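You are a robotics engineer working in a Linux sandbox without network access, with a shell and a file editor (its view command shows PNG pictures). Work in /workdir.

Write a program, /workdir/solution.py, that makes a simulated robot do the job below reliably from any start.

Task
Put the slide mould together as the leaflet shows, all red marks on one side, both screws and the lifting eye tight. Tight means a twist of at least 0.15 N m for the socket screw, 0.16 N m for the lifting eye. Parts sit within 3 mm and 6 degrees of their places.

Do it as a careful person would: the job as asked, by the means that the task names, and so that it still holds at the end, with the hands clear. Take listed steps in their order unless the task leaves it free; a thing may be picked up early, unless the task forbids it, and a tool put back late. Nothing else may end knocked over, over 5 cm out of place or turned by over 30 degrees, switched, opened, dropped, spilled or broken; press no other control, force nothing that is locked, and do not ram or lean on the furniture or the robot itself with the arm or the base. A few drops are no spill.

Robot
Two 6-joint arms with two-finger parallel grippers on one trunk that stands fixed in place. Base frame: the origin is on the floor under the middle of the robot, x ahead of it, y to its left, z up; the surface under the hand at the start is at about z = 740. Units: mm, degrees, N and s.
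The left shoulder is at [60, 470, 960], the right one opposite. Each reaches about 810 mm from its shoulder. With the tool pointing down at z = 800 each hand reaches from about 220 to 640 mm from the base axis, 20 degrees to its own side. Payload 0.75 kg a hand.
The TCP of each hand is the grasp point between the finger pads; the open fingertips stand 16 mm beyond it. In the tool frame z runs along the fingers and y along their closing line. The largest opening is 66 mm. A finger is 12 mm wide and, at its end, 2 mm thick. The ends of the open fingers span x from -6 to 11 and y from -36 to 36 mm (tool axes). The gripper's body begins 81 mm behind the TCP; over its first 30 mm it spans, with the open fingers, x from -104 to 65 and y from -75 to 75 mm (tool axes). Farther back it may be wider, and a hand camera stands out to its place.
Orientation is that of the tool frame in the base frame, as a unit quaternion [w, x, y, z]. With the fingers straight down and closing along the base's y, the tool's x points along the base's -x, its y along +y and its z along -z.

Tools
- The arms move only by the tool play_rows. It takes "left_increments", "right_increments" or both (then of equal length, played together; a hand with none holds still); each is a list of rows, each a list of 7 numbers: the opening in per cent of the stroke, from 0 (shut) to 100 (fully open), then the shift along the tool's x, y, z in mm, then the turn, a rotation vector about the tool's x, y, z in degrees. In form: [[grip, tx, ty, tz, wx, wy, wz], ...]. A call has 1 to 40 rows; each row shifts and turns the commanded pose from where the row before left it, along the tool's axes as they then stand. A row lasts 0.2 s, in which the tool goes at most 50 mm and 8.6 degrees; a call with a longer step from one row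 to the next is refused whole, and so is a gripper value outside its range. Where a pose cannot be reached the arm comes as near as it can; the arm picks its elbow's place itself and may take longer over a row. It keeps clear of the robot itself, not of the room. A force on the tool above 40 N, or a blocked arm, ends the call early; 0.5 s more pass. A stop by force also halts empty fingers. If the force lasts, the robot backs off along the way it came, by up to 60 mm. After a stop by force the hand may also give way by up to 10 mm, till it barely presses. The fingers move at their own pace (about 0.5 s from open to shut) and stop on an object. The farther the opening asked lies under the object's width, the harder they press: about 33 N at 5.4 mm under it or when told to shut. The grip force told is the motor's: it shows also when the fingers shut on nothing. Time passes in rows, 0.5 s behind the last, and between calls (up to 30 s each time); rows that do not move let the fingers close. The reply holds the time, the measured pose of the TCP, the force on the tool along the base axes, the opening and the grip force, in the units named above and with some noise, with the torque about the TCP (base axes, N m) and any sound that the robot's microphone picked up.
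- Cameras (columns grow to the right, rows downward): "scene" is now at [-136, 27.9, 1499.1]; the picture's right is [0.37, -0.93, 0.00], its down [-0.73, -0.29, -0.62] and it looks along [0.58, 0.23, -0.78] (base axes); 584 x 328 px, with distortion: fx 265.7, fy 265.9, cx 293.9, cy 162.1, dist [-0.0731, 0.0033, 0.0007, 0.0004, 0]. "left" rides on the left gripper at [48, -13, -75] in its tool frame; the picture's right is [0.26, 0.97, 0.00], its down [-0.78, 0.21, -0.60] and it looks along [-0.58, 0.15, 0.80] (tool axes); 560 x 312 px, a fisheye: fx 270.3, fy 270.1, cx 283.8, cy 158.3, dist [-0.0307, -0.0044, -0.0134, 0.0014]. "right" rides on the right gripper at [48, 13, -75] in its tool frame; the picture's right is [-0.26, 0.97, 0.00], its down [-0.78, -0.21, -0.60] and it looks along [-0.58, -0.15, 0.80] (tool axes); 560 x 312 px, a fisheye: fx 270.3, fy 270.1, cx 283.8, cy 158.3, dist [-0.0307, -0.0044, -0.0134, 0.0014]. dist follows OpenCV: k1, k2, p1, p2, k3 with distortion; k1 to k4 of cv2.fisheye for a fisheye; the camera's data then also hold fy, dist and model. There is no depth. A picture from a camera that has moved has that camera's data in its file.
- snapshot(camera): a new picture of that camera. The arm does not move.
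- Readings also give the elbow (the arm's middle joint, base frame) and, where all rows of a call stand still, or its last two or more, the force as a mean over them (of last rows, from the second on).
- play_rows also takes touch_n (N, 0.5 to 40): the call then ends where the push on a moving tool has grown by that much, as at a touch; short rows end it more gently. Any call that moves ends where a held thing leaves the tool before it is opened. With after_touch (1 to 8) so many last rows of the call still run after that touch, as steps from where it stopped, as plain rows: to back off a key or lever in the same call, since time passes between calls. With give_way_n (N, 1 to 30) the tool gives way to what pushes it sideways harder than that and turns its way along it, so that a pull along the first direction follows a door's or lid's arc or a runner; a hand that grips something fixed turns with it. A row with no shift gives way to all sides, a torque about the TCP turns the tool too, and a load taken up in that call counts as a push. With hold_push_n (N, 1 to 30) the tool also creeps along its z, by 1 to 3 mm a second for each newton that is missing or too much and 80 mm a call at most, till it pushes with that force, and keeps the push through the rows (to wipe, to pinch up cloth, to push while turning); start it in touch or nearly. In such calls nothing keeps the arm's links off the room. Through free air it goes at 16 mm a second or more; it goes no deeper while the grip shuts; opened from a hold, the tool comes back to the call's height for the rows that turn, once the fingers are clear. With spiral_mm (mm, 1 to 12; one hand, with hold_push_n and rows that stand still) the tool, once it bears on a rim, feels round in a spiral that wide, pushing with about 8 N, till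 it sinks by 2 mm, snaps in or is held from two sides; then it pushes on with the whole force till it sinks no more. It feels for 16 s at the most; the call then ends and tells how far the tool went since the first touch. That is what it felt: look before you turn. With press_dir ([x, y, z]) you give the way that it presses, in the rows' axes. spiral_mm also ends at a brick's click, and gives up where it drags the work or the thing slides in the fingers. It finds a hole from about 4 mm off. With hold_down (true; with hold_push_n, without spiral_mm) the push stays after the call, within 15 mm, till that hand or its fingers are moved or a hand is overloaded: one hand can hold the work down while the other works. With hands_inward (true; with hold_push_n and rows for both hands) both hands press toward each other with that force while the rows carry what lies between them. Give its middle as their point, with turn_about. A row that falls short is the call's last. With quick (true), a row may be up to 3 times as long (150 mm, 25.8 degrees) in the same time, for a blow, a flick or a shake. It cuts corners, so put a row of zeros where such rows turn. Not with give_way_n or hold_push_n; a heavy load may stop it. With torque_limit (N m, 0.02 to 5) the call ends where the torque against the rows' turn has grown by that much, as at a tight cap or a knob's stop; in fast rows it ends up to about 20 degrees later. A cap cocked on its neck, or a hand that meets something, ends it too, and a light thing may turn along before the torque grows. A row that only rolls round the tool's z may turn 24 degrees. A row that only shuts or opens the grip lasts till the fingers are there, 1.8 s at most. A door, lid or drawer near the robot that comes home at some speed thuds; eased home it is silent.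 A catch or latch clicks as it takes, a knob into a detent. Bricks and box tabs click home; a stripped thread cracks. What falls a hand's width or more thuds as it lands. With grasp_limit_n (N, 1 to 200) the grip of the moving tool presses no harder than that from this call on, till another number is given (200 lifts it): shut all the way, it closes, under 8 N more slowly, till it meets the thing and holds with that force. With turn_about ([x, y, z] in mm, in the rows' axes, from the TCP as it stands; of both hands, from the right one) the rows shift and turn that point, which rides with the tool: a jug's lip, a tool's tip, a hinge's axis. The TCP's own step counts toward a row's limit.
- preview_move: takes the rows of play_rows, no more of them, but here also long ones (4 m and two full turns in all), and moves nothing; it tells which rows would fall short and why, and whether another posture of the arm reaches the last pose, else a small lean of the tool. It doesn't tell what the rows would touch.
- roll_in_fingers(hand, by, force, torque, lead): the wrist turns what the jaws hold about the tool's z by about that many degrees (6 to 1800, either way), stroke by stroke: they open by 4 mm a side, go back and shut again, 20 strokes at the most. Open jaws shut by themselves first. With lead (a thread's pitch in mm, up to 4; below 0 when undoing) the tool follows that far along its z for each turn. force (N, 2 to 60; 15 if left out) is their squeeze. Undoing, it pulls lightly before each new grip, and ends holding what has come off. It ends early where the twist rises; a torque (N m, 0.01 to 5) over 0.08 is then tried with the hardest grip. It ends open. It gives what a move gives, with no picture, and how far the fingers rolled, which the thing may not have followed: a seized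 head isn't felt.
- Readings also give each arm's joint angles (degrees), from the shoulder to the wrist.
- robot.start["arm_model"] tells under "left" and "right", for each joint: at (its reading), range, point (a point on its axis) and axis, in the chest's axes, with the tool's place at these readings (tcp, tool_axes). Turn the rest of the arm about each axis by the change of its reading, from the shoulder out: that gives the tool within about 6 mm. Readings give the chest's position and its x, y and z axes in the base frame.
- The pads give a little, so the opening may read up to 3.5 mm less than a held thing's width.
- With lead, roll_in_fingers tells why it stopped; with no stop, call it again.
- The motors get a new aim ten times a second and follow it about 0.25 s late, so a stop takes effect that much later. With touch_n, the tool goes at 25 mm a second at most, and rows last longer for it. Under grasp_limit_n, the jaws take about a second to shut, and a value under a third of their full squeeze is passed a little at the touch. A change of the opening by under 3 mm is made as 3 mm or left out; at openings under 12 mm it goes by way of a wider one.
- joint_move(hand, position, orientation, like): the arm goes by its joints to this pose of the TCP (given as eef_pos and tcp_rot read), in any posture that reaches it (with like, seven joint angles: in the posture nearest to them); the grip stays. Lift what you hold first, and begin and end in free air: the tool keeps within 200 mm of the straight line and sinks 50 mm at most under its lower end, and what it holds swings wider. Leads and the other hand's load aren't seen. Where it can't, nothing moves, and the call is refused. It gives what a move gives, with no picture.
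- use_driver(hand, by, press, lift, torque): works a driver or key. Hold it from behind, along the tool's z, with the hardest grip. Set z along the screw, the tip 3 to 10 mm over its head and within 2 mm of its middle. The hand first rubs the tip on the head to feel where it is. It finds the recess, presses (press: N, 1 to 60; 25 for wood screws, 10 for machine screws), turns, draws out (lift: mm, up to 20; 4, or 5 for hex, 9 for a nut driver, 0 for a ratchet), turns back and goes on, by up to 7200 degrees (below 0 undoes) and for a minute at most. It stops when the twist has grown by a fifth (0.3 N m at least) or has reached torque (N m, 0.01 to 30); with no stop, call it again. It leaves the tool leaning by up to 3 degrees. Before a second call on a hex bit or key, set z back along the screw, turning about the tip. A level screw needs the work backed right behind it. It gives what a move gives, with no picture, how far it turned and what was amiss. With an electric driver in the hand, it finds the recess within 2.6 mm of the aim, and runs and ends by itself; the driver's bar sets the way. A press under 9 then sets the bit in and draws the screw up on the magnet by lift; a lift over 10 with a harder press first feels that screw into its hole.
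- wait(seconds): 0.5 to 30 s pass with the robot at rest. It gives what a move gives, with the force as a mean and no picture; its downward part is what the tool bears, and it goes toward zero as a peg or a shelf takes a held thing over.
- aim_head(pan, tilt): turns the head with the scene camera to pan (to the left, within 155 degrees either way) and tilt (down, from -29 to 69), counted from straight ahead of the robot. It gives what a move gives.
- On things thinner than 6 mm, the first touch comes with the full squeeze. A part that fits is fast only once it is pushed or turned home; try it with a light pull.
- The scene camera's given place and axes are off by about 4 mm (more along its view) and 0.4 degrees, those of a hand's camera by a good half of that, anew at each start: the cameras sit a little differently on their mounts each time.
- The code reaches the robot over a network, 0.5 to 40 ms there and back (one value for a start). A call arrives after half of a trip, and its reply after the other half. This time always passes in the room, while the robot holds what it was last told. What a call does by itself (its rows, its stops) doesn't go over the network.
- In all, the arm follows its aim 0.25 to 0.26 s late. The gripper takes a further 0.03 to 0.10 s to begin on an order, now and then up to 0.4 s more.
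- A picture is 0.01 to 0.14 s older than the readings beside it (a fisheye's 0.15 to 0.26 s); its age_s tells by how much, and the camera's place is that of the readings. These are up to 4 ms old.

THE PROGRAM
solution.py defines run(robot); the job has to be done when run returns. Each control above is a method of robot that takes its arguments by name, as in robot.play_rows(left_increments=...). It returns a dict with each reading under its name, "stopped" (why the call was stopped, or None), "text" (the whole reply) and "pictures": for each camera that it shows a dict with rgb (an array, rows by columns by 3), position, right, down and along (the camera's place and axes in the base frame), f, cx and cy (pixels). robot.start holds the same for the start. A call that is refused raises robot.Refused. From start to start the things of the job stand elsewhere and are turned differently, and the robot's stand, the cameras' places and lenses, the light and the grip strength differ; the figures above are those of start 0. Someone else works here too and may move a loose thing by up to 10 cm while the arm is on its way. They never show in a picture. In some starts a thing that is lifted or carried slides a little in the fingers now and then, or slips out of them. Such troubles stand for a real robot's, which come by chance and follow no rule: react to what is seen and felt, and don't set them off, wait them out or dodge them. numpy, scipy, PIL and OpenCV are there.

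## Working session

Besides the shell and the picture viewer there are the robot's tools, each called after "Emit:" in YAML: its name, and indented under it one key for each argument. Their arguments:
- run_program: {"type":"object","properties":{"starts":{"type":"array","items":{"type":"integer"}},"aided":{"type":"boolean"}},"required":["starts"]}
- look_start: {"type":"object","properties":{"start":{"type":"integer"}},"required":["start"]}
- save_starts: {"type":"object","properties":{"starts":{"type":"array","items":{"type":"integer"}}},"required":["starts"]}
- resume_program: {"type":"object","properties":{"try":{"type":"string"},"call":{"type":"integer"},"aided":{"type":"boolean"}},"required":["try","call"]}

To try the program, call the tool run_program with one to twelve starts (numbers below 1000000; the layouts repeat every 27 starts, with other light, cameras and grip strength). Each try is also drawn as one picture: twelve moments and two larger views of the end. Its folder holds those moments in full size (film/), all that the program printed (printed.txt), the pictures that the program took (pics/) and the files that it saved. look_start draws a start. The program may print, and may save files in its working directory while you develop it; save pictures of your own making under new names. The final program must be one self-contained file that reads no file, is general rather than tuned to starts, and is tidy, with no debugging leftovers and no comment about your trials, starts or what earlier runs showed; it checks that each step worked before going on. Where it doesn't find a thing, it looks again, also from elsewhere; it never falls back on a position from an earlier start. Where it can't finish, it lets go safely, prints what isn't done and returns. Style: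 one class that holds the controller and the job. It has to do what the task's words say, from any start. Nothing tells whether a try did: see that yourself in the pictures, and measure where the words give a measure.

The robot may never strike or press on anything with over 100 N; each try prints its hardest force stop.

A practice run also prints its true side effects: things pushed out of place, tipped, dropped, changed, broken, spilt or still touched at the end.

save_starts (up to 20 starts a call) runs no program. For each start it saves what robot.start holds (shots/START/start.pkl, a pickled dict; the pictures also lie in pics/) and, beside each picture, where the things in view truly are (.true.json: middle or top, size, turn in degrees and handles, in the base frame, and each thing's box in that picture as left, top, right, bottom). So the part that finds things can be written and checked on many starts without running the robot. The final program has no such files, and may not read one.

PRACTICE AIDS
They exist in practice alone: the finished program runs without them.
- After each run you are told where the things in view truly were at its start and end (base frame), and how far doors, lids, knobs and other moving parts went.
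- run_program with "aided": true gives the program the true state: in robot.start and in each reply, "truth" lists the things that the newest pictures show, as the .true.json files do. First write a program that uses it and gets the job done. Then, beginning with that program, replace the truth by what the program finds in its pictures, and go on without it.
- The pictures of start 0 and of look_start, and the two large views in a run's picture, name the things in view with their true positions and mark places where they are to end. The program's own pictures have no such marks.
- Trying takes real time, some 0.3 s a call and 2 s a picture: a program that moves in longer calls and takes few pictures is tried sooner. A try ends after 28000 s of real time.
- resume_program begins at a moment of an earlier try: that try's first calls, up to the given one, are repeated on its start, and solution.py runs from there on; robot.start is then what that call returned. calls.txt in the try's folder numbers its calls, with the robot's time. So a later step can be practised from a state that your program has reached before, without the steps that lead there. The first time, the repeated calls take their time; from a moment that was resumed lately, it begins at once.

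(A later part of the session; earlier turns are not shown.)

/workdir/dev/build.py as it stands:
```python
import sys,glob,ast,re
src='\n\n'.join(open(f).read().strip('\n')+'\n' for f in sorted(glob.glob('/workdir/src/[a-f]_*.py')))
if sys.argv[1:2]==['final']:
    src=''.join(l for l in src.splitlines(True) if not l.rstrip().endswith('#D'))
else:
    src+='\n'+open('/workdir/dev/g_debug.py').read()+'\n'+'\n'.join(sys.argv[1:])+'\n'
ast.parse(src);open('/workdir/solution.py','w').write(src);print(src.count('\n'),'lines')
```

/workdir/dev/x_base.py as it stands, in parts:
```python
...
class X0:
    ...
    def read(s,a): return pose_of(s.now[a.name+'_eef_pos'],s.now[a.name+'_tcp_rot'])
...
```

```bash
cd /workdir; cp -r src old/src15; wc -l src/*.py; python3 dev/build.py && python3 -c "import ast;ast.parse(open('solution.py').read());print('ok')"
```

```text
   204 src/a_geom.py
   174 src/b_shapes.py
   338 src/c_vision.py
   212 src/d_arm.py
   557 src/e_plan.py
  1564 src/f_job.py
  3049 total
3178 lines
ok
```

```bash
cd /workdir; cat src/e_plan.py
```

```text
# ---------------------------------------------------------------- parts and how to hold them

PAD = 3.5
TIPS = np.array([(-1.4, 0, 16), (8.7, 0, 16)])
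HOVER = 72.0
HOP_COST = 7.0
HAND_CORNERS = np.array([(x, side * y, z) for side in (1, -1) for x, y, z in (
    (16, 75, -81), (-16, 75, -81), (61, 18, -85), (56, 0, -72), (38, 45, -81), (-45, 45, -95), (-104, 25, -99),
    (-104, 25, -122))])
WRIST = np.vstack([lifted(circle(0, 0, 52, 8), z) for z in (-135, -160)])


def finger_points(opening):
    """Points on the outside of both fingers, in the tool frame."""
    blade = [(x, opening / 2 + y, 16 - up) for up in (0, 3, 7, 13, 22, 36, 58)
             for x in np.linspace(-1.4 - 0.35 * up, 8.7 + 0.19 * up, 3 + up // 12) for y in (0, 1 + 0.42 * up)]
    knuckle = [(x, opening / 2 + 25, z) for x, z in ((28, -50), (0, -60), (-33, -70))]
    return np.vstack([np.array(blade + knuckle) * (1, side, 1) for side in (1, -1)])


def body_points():
    """Points on the gripper's body, camera and wrist, in the tool frame."""
    rail = [(x, y, z) for x in (-18, 18) for y in np.linspace(-76, 76, 9) for z in (-80, -110)]
    tail = [(x, y, np.interp(x, (-105, -45, -18), (-97, -93, -80))) for x in np.linspace(-105, -30, 5) for y in (-27, 0, 27)]
    camera = [(x, y, z) for x, z in ((42, -72), (58, -71), (66, -88), (75, -130)) for y in (-30, 0, 30)]
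    return np.vstack([HAND_CORNERS, rail, tail, camera] + [lifted(circle(0, 0, 50, 8), z) for z in (-160, -220)])


def new_grasp(point, azimuth, lean, width, floor=None, play=14, cost=0.0, depth=4.0, resting=False, firm=False):
    """A pose of the tool in a part's frame: the pads meet at point, or with their tips at the height floor.

    The tool leans about its closing line. play is how much wider than the part the jaws open.
    resting: the tips stand on what the part lies on. firm: a thread can be started with it.
    held is the tool's pose once the part hangs in the fingers."""
    axes = turn(Z * azimuth) @ turn(-Y * lean) @ DOWN
    pose = frame(np.array(point, float) - axes @ (PAD, 0, 16 - depth), axes)
    if floor is not None:
        pose = raised(pose, floor - carry(pose, TIPS)[:, 2].min())
    opening = min(STROKE, width + play)
    return Record(pose=pose, held=pose, width=width, opening=opening, cost=cost, resting=resting, firm=firm, rough=False,
                  short=max(0, -(floor or 0)), middle=np.array([PAD, 0, 16 - depth]),
                  fingers=np.vstack([finger_points(opening), finger_points(width)[::3]]),
                  snug=finger_points(width + 4))


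def upright_grasps(point, width, floor, scale, most, azimuths=(0,), cost=0.0, leans=None, **options):
    """Grasps from above with leans up to most; the risk of a lean grows with its square over scale."""
    return [new_grasp((*point, 0), azimuth, lean, width, floor, cost=cost + (lean / scale) ** 2, **options)
            for azimuth in azimuths for lean in leans or range(-most, most + 1, 6)]


def lying_grasps(height, width, azimuths=(0,), leans=(50, 56, 62, 76, 90, 110, 124, 130), cost=30.0, sides=(1, -1), **options):
    """Grasps across a part that lies on its side."""
    return [new_grasp((0, 0, height), azimuth, lean * side, width, cost=cost, **options)
            for azimuth in azimuths for lean in leans for side in sides]


def endwise(length, depth):
    """Grasps from end to end of a round part that lies on its side, for where it has rolled against something."""
    grasps = [new_grasp((0, 0, 0), 0, 0, length, play=20, cost=40 + 2 * abs(aside), depth=depth) for aside in (0, 3, -3)]
    for grasp, aside in zip(grasps, (0, 3, -3)):
        grasp.pose = grasp.held = frame((aside, 0, length / 2), turn(X * 90)) @ grasp.pose
    return grasps


def rough(grasps):
    """The same grasps, marked as too unsure to put a part into its seat with."""
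    return [Record(**{**vars(grasp), 'rough': True}) for grasp in grasps]


def off_centre(grasps, aside, cost):
    """The same grasps with the jaws set aside along their closing line, so that they draw the part to them as they shut."""
    return [Record(**{**vars(grasp), 'pose': grasp.pose @ frame(aside * Y), 'cost': grasp.cost + cost}) for grasp in grasps]


def wall_grasps(side):
    """Grasps on a long wall of the cavity plate, whose weight will wedge it askew between the fingers.

    The best are deep, lean a little toward the heel and are set askew from the start. The others lean otherwise,
    or keep the hand farther in over the plate."""
    wall, grasps = frame((0.5, 43.5 * side, 13)), []
    for azimuth, yaw, best in ((0, 1.5, -11), (180, 3.3, 13)):
        askew = shifted(wall, 1.5 * side * Y) @ frame(axes=turn(Z * yaw * side) @ turn(-X * 6.9 * side)) @ inverse(wall)
        for change, cost in ((0, 0), (-6, 8), (6, 12), (12, 20), (18, 28), (24, 36)):
            lean = best - change * np.sign(best)
            grasp, wide = (new_grasp((*wall[:2, 3], 0), azimuth, lean, 35, 1, play, cost, 13) for play in (16, 32))
            pose = askew @ grasp.pose
            grasp.pose = grasp.held = wide.held = raised(pose, 0.6 - carry(pose, grasp.fingers)[:, 2].min())
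            grasps += [grasp] + off_centre([wide], -12 * side * np.sign(pose[1, 1]), 30) * (change % 12 == 0)
    return grasps


def on_side(height, angle, middle):
    """The pose on the table of a part that lies on its side."""
    return frame((0, 0, height), turn(X * angle)) @ frame((0, 0, -middle))


def make_kinds():
    """Each kind of part: its colour, mass, grasps, and the ways in which it can rest on the table or perch on an edge."""
    kinds = {}

    def add(name, colour, grasps=(), rests=(np.eye(4),), round_=False, mass=0.0):
        shape = SHAPES[name]
        points = np.vstack([solid.points for solid in shape.solids])
        kinds[name] = Record(name=name, shape=shape, colour=colour, grasps=grasps, rests=rests, round=round_,
                             mass=mass, marks=[marks_of(shape, colour, rest) for rest in rests],
                             points=points, middle=(points.min(0) + points.max(0)) / 2, large=np.ptp(points[:, 0]) > 100,
                             rim=np.vstack([points, shape.edges[::4, :3]]), crown=Z * points[:, 2].max(),
                             perches=(), decks=(), sure=0.5, plain=0.3, symmetric=name.endswith(('pin', 'plug')))

    both, upright = (0, 180), np.eye(4)
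    add('base', 'grey')
    add('rack', 'any')
    add('key rest', 'dark')
    across = upright_grasps((-5, 0), 52, 1.2, 7, 30, both)
    add('insert', 'light', across + off_centre(across, 4.5, 6) + off_centre(across, -4.5, 6)
        + upright_grasps((-65.4, 0), 17.3, 1.5, 14, 30, (90, 270), 12, play=10), mass=0.15)
    add('core', 'yellow', upright_grasps((0, 0), 42, 3, 9, 24, both, play=17)
        + rough(upright_grasps((0, 0), 42, 1.5, 9, 0, both, leans=(-48, -42, -36, -30, 30, 36, 42, 48), play=17))
        + upright_grasps((0, 0), 42, 1.5, 9, 0, both, 40, (-36, -30, 30, 36), play=17), mass=0.68)
    add('top plate', 'light', upright_grasps((3, 0), 56, 13.5, 8, 24, both), mass=1.08)
    add('cavity plate', 'light', wall_grasps(1) + wall_grasps(-1), mass=1.39)
    add('pin', 'any', upright_grasps((0, 0), 12, 40, 9, 42) + rough(lying_grasps(36, 12, depth=2) + endwise(63, 2)),
        (upright, on_side(6, 90, 30)), True)
    add('screw', 'dark', upright_grasps((0, 0), 13, 45.5, 8, 30, firm=True) + lying_grasps(49, 13, depth=2) + endwise(53, 2),
        (upright, on_side(5.4, 86.8, 25)), True)
    add('washer', 'grey', upright_grasps((0, 0), 16, -2.5, 8, 30) + upright_grasps((1.3, 0), 16, 0, 2.5, 24, cost=2, resting=True),
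        round_=True)
    for name, colour, width in (('size plug', 'yellow', 18), ('date plug', 'red', 14)):
        add(name, colour, upright_grasps((0, 0), width, 6.2, 7, 24, cost=1) + upright_grasps((0, 0), width, 2, 9, 30)
            + rough(lying_grasps(7, width, depth=2) + endwise(10, 2)), (upright, on_side(width / 2, 90, 5)), True)
    add('bush', 'dark', upright_grasps((0, 0), 24, 14, 10, 60) + rough(lying_grasps(19, 24) + endwise(25.5, 4)),
        (upright, on_side(12, 90, 15), on_side(12.75, 180, 12.75)), True)
    fallen = on_side(8, 101, 26)
    add('eye', 'grey', upright_grasps((0, 0), 20, 11, 8, 24, both, play=10, resting=True, firm=True)
        + upright_grasps((0, 0), 7.6, 37, 12, 30, both, 9, play=22, firm=True)
        + lying_grasps(33, 36, (270,), range(51, 152, 10), 0, (1,), depth=5)
        + lying_grasps(33, 36, (90,), range(51, 152, 10), 0, (-1,), depth=5), (fallen,))
    further = rough(upright_grasps((0, 0.6), 50, 1.5, 14, 0, both, 8, (-55, -48, -36, 0, 36, 48, 55), play=16))
    for angle in range(-15, 200, 15):
        tube = carry(fallen, (13.2 * np.cos(np.radians(angle)), 0, 33 + 13.2 * np.sin(np.radians(angle))))
        further += upright_grasps(tube[:2], 9.4, max(0.5, tube[2] - 5), 10, 0, (90 - angle, 270 - angle), 3,
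                                  (-24, -12, 0, 12, 24, 34, 41, 45, 49), play=14, resting=tube[2] < 6)
    for grasp in further:
        grasp.pose = grasp.held = inverse(fallen) @ grasp.pose
    kinds['eye'].grasps += further

    for kind in kinds.values():
        kind.slack = (2, 1, 2, 4, 5, 2) if kind.large else (2, 1, 2, 1, 3, 0)
    for kind in (kind for kind in kinds.values() if kind.large):
        low, high = kind.points.min(0), kind.points.max(0)
        points = grid(*(np.linspace(a + 1, b - 1, int((b - a) / 7)) for a, b in zip(low[:2], high[:2])), 1).reshape(-1, 3)
        kind.underside = points[within(new_body(kind.shape, np.eye(4)), points)]
    kinds['eye'].slack, kinds['washer'].slack = (2, 1, 0.7, 4, 2, 3), (2, 1, 0.3, 0.5, 1, 0)
    for name, decks in (('rack', [22]), ('key rest', [16]), ('insert', [9]), ('base', [25]), ('cavity plate', [26]), ('top plate', [12, 30])):
        kinds[name].decks = decks
    for name in ('base', 'cavity plate', 'top plate'):
        height = kinds[name].decks[0]
        kinds[name].marks[0].append(('red', 0.3, lifted(np.linspace((-76, -54), (-44, -54), 8), height)))
    kinds['base'].marks[0].append(('light', -0.3, kinds['base'].marks[0][0][2][:20]))
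    kinds['cavity plate'].marks[0].append(('grey', -0.4, lifted(np.linspace((-50, 0), (50, 0), 10), 20)))
    kinds['cavity plate'].crown = np.array([0, 44, 26])
    kinds['core'].crown[0] = DOME[0]
    kinds['core'].plain = 0.15
    kinds['eye'].sure, kinds['base'].sure = 0.4, 0.42
    ring, hole, rim = (carry(fallen, np.insert(circle(0, 33, radius, 16), 1, 0, 1)) for radius in (14, 5, 24))
    stem = carry(fallen, [(0, 0, 2), (0, 0, 5), (0, 0, 8), (-7, 0, 13), (7, 0, 13)])
    beside = np.vstack([rim[:11], rim[14:], carry(fallen, [(-11, 0, 2), (11, 0, 2), (0, 0, -6)])])
    kinds['eye'].marks = [[('grey', 0.65, ring), ('grey', 0.35, stem), ('grey', -0.2, hole), ('grey', -0.4, beside),
                           ('grey', -0.6, lifted(circle(0, 0, 37), 4))]]
    kinds['eye'].perches = (on_side(5.3, 79, 33),)
    kinds['eye'].marks.append([('grey', weight, carry(kinds['eye'].perches[0] @ inverse(fallen), points))
                               for weight, points in ((0.8, stem), (-0.8, beside[-3:]))])
    top, ends = np.linspace((0, -30, 10), (0, 27, 10), 24), np.array([(0, y, 10) for y in (-42, -39, 36, 39)])
    kinds['pin'].marks[1] = [('shine', 1.0, np.vstack([top - X, top + X])), ('shine', -0.4, ends),
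                             ('shine', -0.7, np.vstack([top + (side, 0, -4) for side in (-9, 9)]))]
    kinds['washer'].marks[0][0] = ('grey', 1.0, lifted(circle(0, 0, 6.1), 1.6))
    kinds['washer'].marks[0].append(('grey', -0.3, lifted(circle(0, 0, 1.5, 5), 0)))
    kinds['rack'].marks = [[('dark', 0.2, np.array([(25, 0, 22), (75, 0, 22)]))]]
    long, short = np.linspace((-45, -15, 19), (38, -15, 19), 20), np.linspace((44.5, -10, 19), (44.5, 16, 19), 7)
    kinds['key rest'].marks = [[(colour, weight * share, leg + side * across) for leg, across, weight in ((long, Y, 0.6), (short, X, 0.4))
                                for colour, share, side in (('dark', 1, 0), ('dark', -0.7, 9), ('dark', -0.7, -9))]]
    return kinds


def new_seat(x, y, z, entry, short=0.0, spins=False, tight=False, thread=0.0):
    """A part's place on the base. It first meets the rim entry above that place, and is let go short above it.

    spins: it may face any way. tight: the jaws have little room. thread: how far it is screwed in from there."""
    return Record(place=frame((x, y, z)), entry=entry, short=short, spins=spins, tight=tight, thread=thread)


KINDS = make_kinds()
BODY_POINTS = body_points()
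RACKED = ([('pin', (x, 50, 4)) for x in (-75, -25, 25, 75)] + [('screw', (x, 0, 4)) for x in (-75, -25)]
          + [('washer', (x, -52, 30)) for x in (-75, -25)] + [('size plug', (25, -50, 22)), ('date plug', (75, -50, 22))])
STEPS = ([('insert', new_seat(0, 0, 25, 8)), ('size plug', new_seat(-49, 0, 25, 9, 4, True)),
          ('date plug', new_seat(18, 0, 25, 9, 4, True))]
         + [('pin', new_seat(x, y, 5, 20, 0, True)) for x, y in PIN_HOLES]
         + [('cavity plate', new_seat(0, 0, 25, 43, 6)), ('core', new_seat(0, 0, 42, 6.5, tight=True)),
            ('top plate', new_seat(0, 0, 51, 17)), ('eye', new_seat(*EYE_HOLE, 57.5, 5.5, 0, True, thread=5.5)),
            ('bush', new_seat(*BUSH_HOLE, 52, 11, 0, True))]
         + [('washer', new_seat(x, y, 63, 0, 0.7, True)) for x, y in SCREW_HOLES]
         + [('screw', new_seat(x, y, 24, 40.6, 0, True, thread=4.4)) for x, y in SCREW_HOLES])
EYE_STAND = new_seat(*BUSH_HOLE, 52, 11, 0, True)
# The jaws open to opening between strokes, and shut to about width, or to narrowest on flats. A thread runs freely for
# the share loose of its turns. It is tight once it has so many times (proofs) pushed the jaws apart by forced.
TURNING = {'screw': Record(opening=19, width=12, narrowest=10.2, fall=2.0, loose=1.0, forced=0.85, proofs=2),
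           'eye': Record(opening=48, width=7.6, narrowest=6.4, fall=4.5, loose=0.75, forced=2.0, proofs=1)}

# ---------------------------------------------------------------- room

CELL = 2.0
MAP_X, MAP_Y = np.arange(0, 900, CELL), np.arange(-700, 850, CELL)
SWEEP = [np.array([x, y, TABLE]) for x in (290, 520) for y in (-250, -50, 150, 350)]


def disc(diameter):
    cells = 2 * int(round(diameter / CELL / 2)) + 1
    return cv2.getStructuringElement(cv2.MORPH_ELLIPSE, (cells, cells))


def cells_of(points):
    return (np.clip(np.round((points[..., 0] - MAP_X[0]) / CELL), 0, len(MAP_X) - 1).astype(int),
            np.clip(np.round((points[..., 1] - MAP_Y[0]) / CELL), 0, len(MAP_Y) - 1).astype(int))


def outline_of(points):
    return cv2.convexHull(np.c_[cells_of(points)[::-1]].astype(np.int32))


def table_map(view, known):
    """What the scene picture shows besides the table and known bodies: wide areas, and all that needs a wide berth."""
    strange = sample(view, view.colours['any'] * uncovered(view, known), grid(MAP_X, MAP_Y, TABLE + 4)) > 0.5
    strange = strange.astype(np.uint8)
    for body in known:
        cv2.fillConvexPoly(strange, outline_of(carry(body.pose, body.kind.points)), 0)
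< truncated lines 238-289 >
..., points):
    """For each pose of the tool, how far the hand and the points keep from the trunk, truly and as the robot reckons."""
    gaps = np.full(len(poses), 50.0)
    near = (poses[:, 0, 3] < TRUNK_FRONT + 220) & (poses[:, 2, 3] < TRUNK_TOP + 100)
    if near.any():
        there = spread_over(np.array([poses[near], as_read(arm, poses[near])]), np.vstack([points, HAND_CORNERS, WRIST]))
        true, read = np.maximum(there[..., 0] - TRUNK_FRONT, there[..., 2] - TRUNK_TOP).min(-1)
        gaps[near] = np.minimum(true + 4, read)
    return gaps


def clearance(arm, room, poses, points):
    """For each pose of the tool, how far the hand and the points keep from all that stands about."""
    return np.minimum(headroom(room.wide, poses, np.vstack([points, BODY_POINTS])), trunk_gap(arm, poses, points) + 4)


def posture_costs(arm, tools):
    """How awkward each pose of the tool is for an arm; infinite where it is out of reach."""
    joints, spare = solve(arm, tools)
    cost = (4 * ramp(spare, 30, 6) + 20 * ramp(spare, 6, -2) + 3 * ramp(joints[..., 4], 35, 15) + 3 * ramp(np.abs(joints[..., 3]), 70, 160)
            + np.abs(joints[..., 5]) / 180 + 3 * ramp(np.abs(joints[..., 5]), 145, 165))
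    good = (spare > 0) & (joints[..., 4] > 15) & (joints[..., 4] < 119) & (np.abs(joints[..., [3, 5]]) < 165).all(-1)
    return np.where(good, cost, np.inf)


def tool_costs(arm, room, tools, fingers, rise, tight=False):
    """The risk of having the tool at each of many poses, from which it must be able to rise."""
    costs = np.where(tools[:, 2, 2] < -0.4, posture_costs(arm, tools), np.inf)
    reached = np.flatnonzero(np.isfinite(costs))
    tools = tools[reached]
    sunk = -headroom(room.near, tools, fingers) - (6 if tight else 0)
    gap, trunk = headroom(room.wide, tools, BODY_POINTS), trunk_gap(arm, tools, fingers[::2])
    bad = (spread_over(tools, fingers)[..., 2].min(-1) < TABLE - 0.6) | (sunk > 4.5) | (gap < -3)
    bad |= (solve(arm, raised_all(tools, rise))[1] < 3) | (trunk < 0)
    extra = (4 * np.clip(sunk - 0.6, 0, None) + 2 * (headroom(room.wide, tools, fingers) < -0.6)
             + 3 * np.clip(5 - gap, 0, None) + 2 * (headroom(room.far, tools, BODY_POINTS) < 10)
             + 3 * ramp(trunk, 16, 6) + 10 * ramp(trunk, 6, 0))
    costs[reached] += np.where(bad, np.inf, extra)
    return costs


def grasp_costs(arm, room, poses, grasp, seat, putting):
    """The risk of taking or putting a part with a grasp at each of many poses, on the table or in a seat."""
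    if putting and seat and (grasp.rough or seat.thread and not grasp.firm):
        return np.full(len(poses), np.inf)
    tools = poses @ (grasp.held if putting else grasp.pose)
    tools[:, 2, 3] += max(seat.short if seat else 0, grasp.short) if putting else 0
    tight = bool(seat and seat.tight)
    costs = tool_costs(arm, room, tools, grasp.snug if tight else grasp.fingers, lift_from(seat), tight)
    return costs + 6 * ramp(solve(arm, tools)[1], 25, 6) if putting and seat else costs


def lift_from(seat):
    """How far a part is lifted straight up from its seat, or from the table."""
    return max(45, seat.entry + 25 if seat else 0)


def spins_of(pose, step=15):
    return np.array([pose @ flat(0, 0, 0, angle) for angle in range(0, 360, step)])


def new_station(poses, seat=None, cost=0.0):
    """A place for a part, with all the poses that are as good as each other there."""
    return Record(poses=np.array(poses), seat=seat, cost=cost)


def table_stations(kind, room, rests, remotenesses, spacing=30):
    """Free places on the table where a part can be put down on its way: the best by each measure of remoteness."""
    places = grid(np.arange(240, 560, spacing / 2), np.arange(-400, room.bound, spacing / 2), TABLE).reshape(-1, 3)
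    free = room.free[cells_of(places)]
    narrow = np.ptp(kind.points[:, 1]) / 2
    places, free = places[free > narrow + 7], free[free > narrow + 7]
    chosen, left = [], np.ones(len(places), bool)
    for remoteness in remotenesses:
        most = len(chosen) + 12600 / spacing ** 2
        for index in np.argsort(remoteness(places) - 1.5 * np.minimum(free, narrow + 40)):
            if len(chosen) < most and left[index]:
                chosen.append(places[index])
                left &= np.linalg.norm(places - places[index], axis=1) > spacing - 2
    stations = []
    for rest in rests:
        spinning = kind.round and abs(rest[2, 2]) > 0.9
        for place in chosen:
            for yaw in [0] if spinning else range(0, 360, 15):
                pose = flat(*place, yaw) @ rest
                gap = room.free[cells_of(carry(pose, kind.rim))].min()
                if gap > 6:
                    poses = spins_of(pose, 15 if spinning else 90) if kind.round else [pose]
                    stations.append(new_station(poses, cost=4 * ramp(gap, 35, 6)))
    return stations


def distance_from(*points, least=0):
    """A measure of remoteness: how far places are from the farthest of some points, or least if that is more."""
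    return lambda places: np.max([np.linalg.norm(places[:, :2] - point[:2], axis=1) for point in points], 0).clip(least)


def stations_for(kind, pose, arms, room, spacing):
    """Where a part may be put down: between the arms, or a plate near where it lies; the core by the left arm, too."""
    left, right = (arm.root[:3, 3] for arm in arms)
    if kind.name.endswith('plate'):
        return table_stations(kind, room, kind.rests, [distance_from(pose[:3, 3])], spacing)
    further = [distance_from(left, right + 140 * Y), distance_from(left, least=380)] if kind.name == 'core' else []
    rests = kind.rests[:1 if pose[2, 2] > 0.9 else 2]
    return table_stations(kind, room, rests, [distance_from(left, right, least=450), *further], spacing)


def load_of(kind, hold):
    return Record(place=carry(hold, kind.middle), mass=kind.mass)


def slides_of(room, rim):
    """The shifts over the table for which a part with this rim has room."""
    shifts = np.array([[turn(Z * angle) @ X * length for length in range(10, 160, 10)] for angle in range(0, 360, 15)])
    gaps = room.free[cells_of(shifts[:, :, None] + rim)].min(-1)
    return shifts[np.minimum.accumulate(gaps, 1) >= min(6, room.free[cells_of(rim)].min())]


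def best_slide(arm, room, tool):
    """The shift over the table that best eases the lifting of the part which the tool has just gripped."""
    shifts = np.vstack([0 * Z, slides_of(room, carry(tool @ arm.hold, arm.part.kind.rim))])
    tools = np.array([shifted(tool, shift) for shift in shifts])
    costs = np.maximum(strain(arm, tools, arm.load), LIFTABLE - 0.7) + np.linalg.norm(shifts, axis=1) / 500
    costs[1:] += tool_costs(arm, room, tools[1:], arm.grasp.snug, 45) / 30
    return shifts[costs.argmin()]


def slide_relief(kind, room, station, arm):
    """About how much strain (N m) sliding a part from a station can take off an arm's shoulder."""
    pose = station.poses[0]
    inward = unit((arm.root - pose)[:3, 3] * (1, 1, 0))
    return 0 if station.seat else 0.02 * np.max(slides_of(room, carry(pose, kind.rim)) @ inward, initial=0)


def best_routes(kind, arms, room, stations):
    """For each arm and grasp that can take a part at the first station, the first hop on its least risky way to the last."""
    options = [(arm, number, grasp) for arm in arms for number, grasp in enumerate(kind.grasps)]
    costs = np.full((len(stations), len(options)), np.inf)
    choice = np.zeros(costs.shape, int)
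    groups = {}
    for index, station in enumerate(stations):
        groups.setdefault((index > 0, id(station.seat), len(station.poses)), []).append(index)
    for members in groups.values():
        poses = np.concatenate([stations[index].poses for index in members])
        for column, (arm, _, grasp) in enumerate(options):
            table = grasp_costs(arm, room, poses, grasp, stations[members[0]].seat, members[0] > 0)
            table = table.reshape(len(members), -1)
            costs[members, column], choice[members, column] = table.min(1), table.argmin(1)
    fee = np.array([HOP_COST + grasp.cost for _, _, grasp in options])
    leaving = costs.copy()
    leaving[1:, [grasp.short > 0 for _, _, grasp in options]] = np.inf
    relief = {arm.name: slide_relief(kind, room, stations[0], arm) for arm in arms}
    for column, (arm, _, grasp) in enumerate(options if kind.mass > 0.5 else []):
        tools = np.array([station.poses[index] for station, index in zip(stations, choice[:, column])]) @ grasp.held
        torques = strain(arm, tools, load_of(kind, inverse(grasp.held)))
        torques[0] -= relief[arm.name]
        leaving[:, column] += 5 * ramp(torques, LIFTABLE - 1, LIFTABLE) + 50 * ramp(torques, LIFTABLE, LIFTABLE + 2)
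    remaining = np.full(len(stations), np.inf)
    for _ in range(5):
        remaining[0], remaining[-1] = np.inf, 0
        arrivals = costs + (remaining + [station.cost for station in stations])[:, None]
        totals = leaving + fee + arrivals.min(0)
        remaining = totals.min(1)
    return [Record(arm=arm, number=number, grasp=grasp, cost=totals[0, column], seat=stations[end].seat,
                   start=stations[0].poses[choice[0, column]], end=stations[end].poses[choice[end, column]])
            for column, ((arm, number, grasp), end) in enumerate(zip(options, arrivals.argmin(0)))
            if np.isfinite(totals[0, column])]


# ---------------------------------------------------------------- ways through the air


def bulk(arm):
    """Points, in the tool frame, on the fingers and on what they hold."""
    held = [carry(arm.hold, arm.part.kind.points[::1 + len(arm.part.kind.points) // 200])] if arm.part else []
    return np.vstack([finger_points(arm.opening_read if arm.part else arm.opening)[::2]] + held)


def way_to(arm, room, start, end):
    """Joint angles for a way from one pose of the tool to another: up, across and down again."""
    points = bulk(arm)
    far = np.linalg.norm((start - end)[:2, 3]) > 130
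    heavy = bool(arm.load and arm.load.mass > 0.5)
    wanted = 35 if arm.part and arm.part.kind.large else 14
    best = None
    for level in (80, 110, 140, 180, 230) if far else (0, 40, 80, 110, 140, 180):
        ends = [within_reach(arm, raised(pose, max(0, TABLE + level - carry(pose, points)[:, 2].min())), 8)
                if carry(pose, points)[:, 2].min() < TABLE + level - 3 else pose for pose in (start, end)]
        joints, spare = solve(arm, np.array(ends), 5)
        if spare.min() < 0:
            continue
        change = joints[1] - joints[0]
        count = int(np.abs(change * (1, 1, 1, 0.7, 0.7, 0.6)).max() / (2.2 if heavy else 3.6)) + 2
        share = (0.5 - 0.5 * np.cos(np.linspace(0, np.pi, count + 1)))[1:, None]
        for lead in (0, 1, -1):
            across = joints[0] + change * (share + lead * share * (1 - share) * (1, -1, -1, 0, -1, 0))
            gaps = clearance(arm, room, np.array(ends + [pose_at(arm, angles) for angles in across]), points)
            gap = min(gaps[2:].min() - min(wanted, gaps[:2].min() - 4), 0) - 0.01 * max(0, wanted - gaps[:2].min()) * far
            if best is None or gap > best[0]:
                best = gap, ends, across
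        if best[0] == 0:
            break
    if best is None:
        raise RuntimeError(f'the {arm.name} arm cannot reach there')
    _, ends, across = best
    step = 10 if heavy else 18
    up = [joint_path(arm, straight(arm, start, ends[0], step))] if ends[0] is not start else []
    down = [joint_path(arm, straight(arm, ends[1], end, step))] if ends[1] is not end else []
    return np.vstack(up + [across] + down)


def longest_run(costs, most):
    """First and last index of the cheapest stretch of finite costs, at most so long; longer is much better."""
    best = (np.inf, 0, 0)
    for first in range(len(costs)):
        for last in range(first + 3, min(len(costs), first + most + 1)):
            stretch = costs[first:last + 1]
            best = min(best, (stretch.max() / 2 + stretch.mean() + 90 / (last - first), first, last))
    return best


def strokes_at(arm, room, foot, eye):
    """Poses of the tool, ten degrees apart and clockwise, for a stroke on a screw or the eye that starts at foot.

    They are at the height for its last turns; fall is how much higher they are for its first.
    On a screw the closing line stays level. The eye's round bar lets the tool roll about a leaning axis."""
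    radial = heading(foot - arm.root[:3, 3])
    turning, best = TURNING['eye' if eye else 'screw'], None
    for lean in range(0, 37, 6) if eye else range(-36, 37, 6):
        if eye:
            leaning = turn(Z * radial) @ turn(-Y * lean) @ DOWN
            turns = [leaning @ turn(Z * roll) for roll in range(-180, 181, 10)]
            poses = np.array([frame(foot + 41.5 * Z - axes @ (2.5, 0, 6), axes) for axes in turns])
        else:
            hold = new_grasp((0, 0, 47.1), 0, lean, 13, depth=1.5).pose
            poses = np.array([flat(*foot, radial - angle) @ hold for angle in range(-180, 181, 10)])
        cost, first, last = longest_run(tool_costs(arm, room, poses, finger_points(turning.opening), 20), 19 if eye else 15)
        if eye and last - first < 19:
            continue
        if np.isfinite(cost) and (best is None or cost + (lean / 9) ** 2 < best.cost):
            best = Record(arm=arm, cost=cost + (lean / 9) ** 2, poses=poses[first:last + 1], lean=lean, **vars(turning))
    return best


def first_stroke(arm, room, start, foot):
    """Joint angles that turn a firmly held part clockwise about its own upright axis, as far as there is room."""
    poses = np.array([flat(*foot, -angle) @ frame(-foot) @ start for angle in range(0, 181, 10)])
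    joints, spare = solve(arm, poses)
    good = (spare > 4) & (headroom(room.near, poses, BODY_POINTS) > 2) & (np.abs(joints[:, 5] - joints[0, 5]) < 200)
    good &= np.abs(joints[:, 5] - arm.zeros[5]) < 167
    return joints[:max(1, np.argmin(np.r_[good, False]))]


def way_back(arm, start, poses):
    """Joint angles that take the open fingers back along a stroke, to its first pose."""
    joints = joint_path(arm, poses)
    here = joint_path(arm, [start])[0]
    nearest = np.abs(joints[:, 5] - here[5]).argmin()
    count = int(np.abs(joints[nearest] - here).max() / 8) + 1
    middle = carry(poses[nearest], (PAD, 0, 12))
    lead_in = [pose_at(arm, here + (joints[nearest] - here) * (index + 1) / count) for index in range(count)]
    lead_in = [shifted(pose, middle - carry(pose, (PAD, 0, 12))) for pose in lead_in[:-1]]
    return np.vstack(([joint_path(arm, lead_in)] if lead_in else []) + [joints[nearest::-1]])


def sweep_of(arm, start, end):
    """By how many degrees the tool has turned clockwise, seen from above, between two sets of joint angles."""
    headings = [heading(pose_at(arm, start + (end - start) * share)[:3, 1]) for share in np.linspace(0, 1, 6)]
    return -sum((b - a + 180) % 360 - 180 for a, b in zip(headings, headings[1:]))
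```

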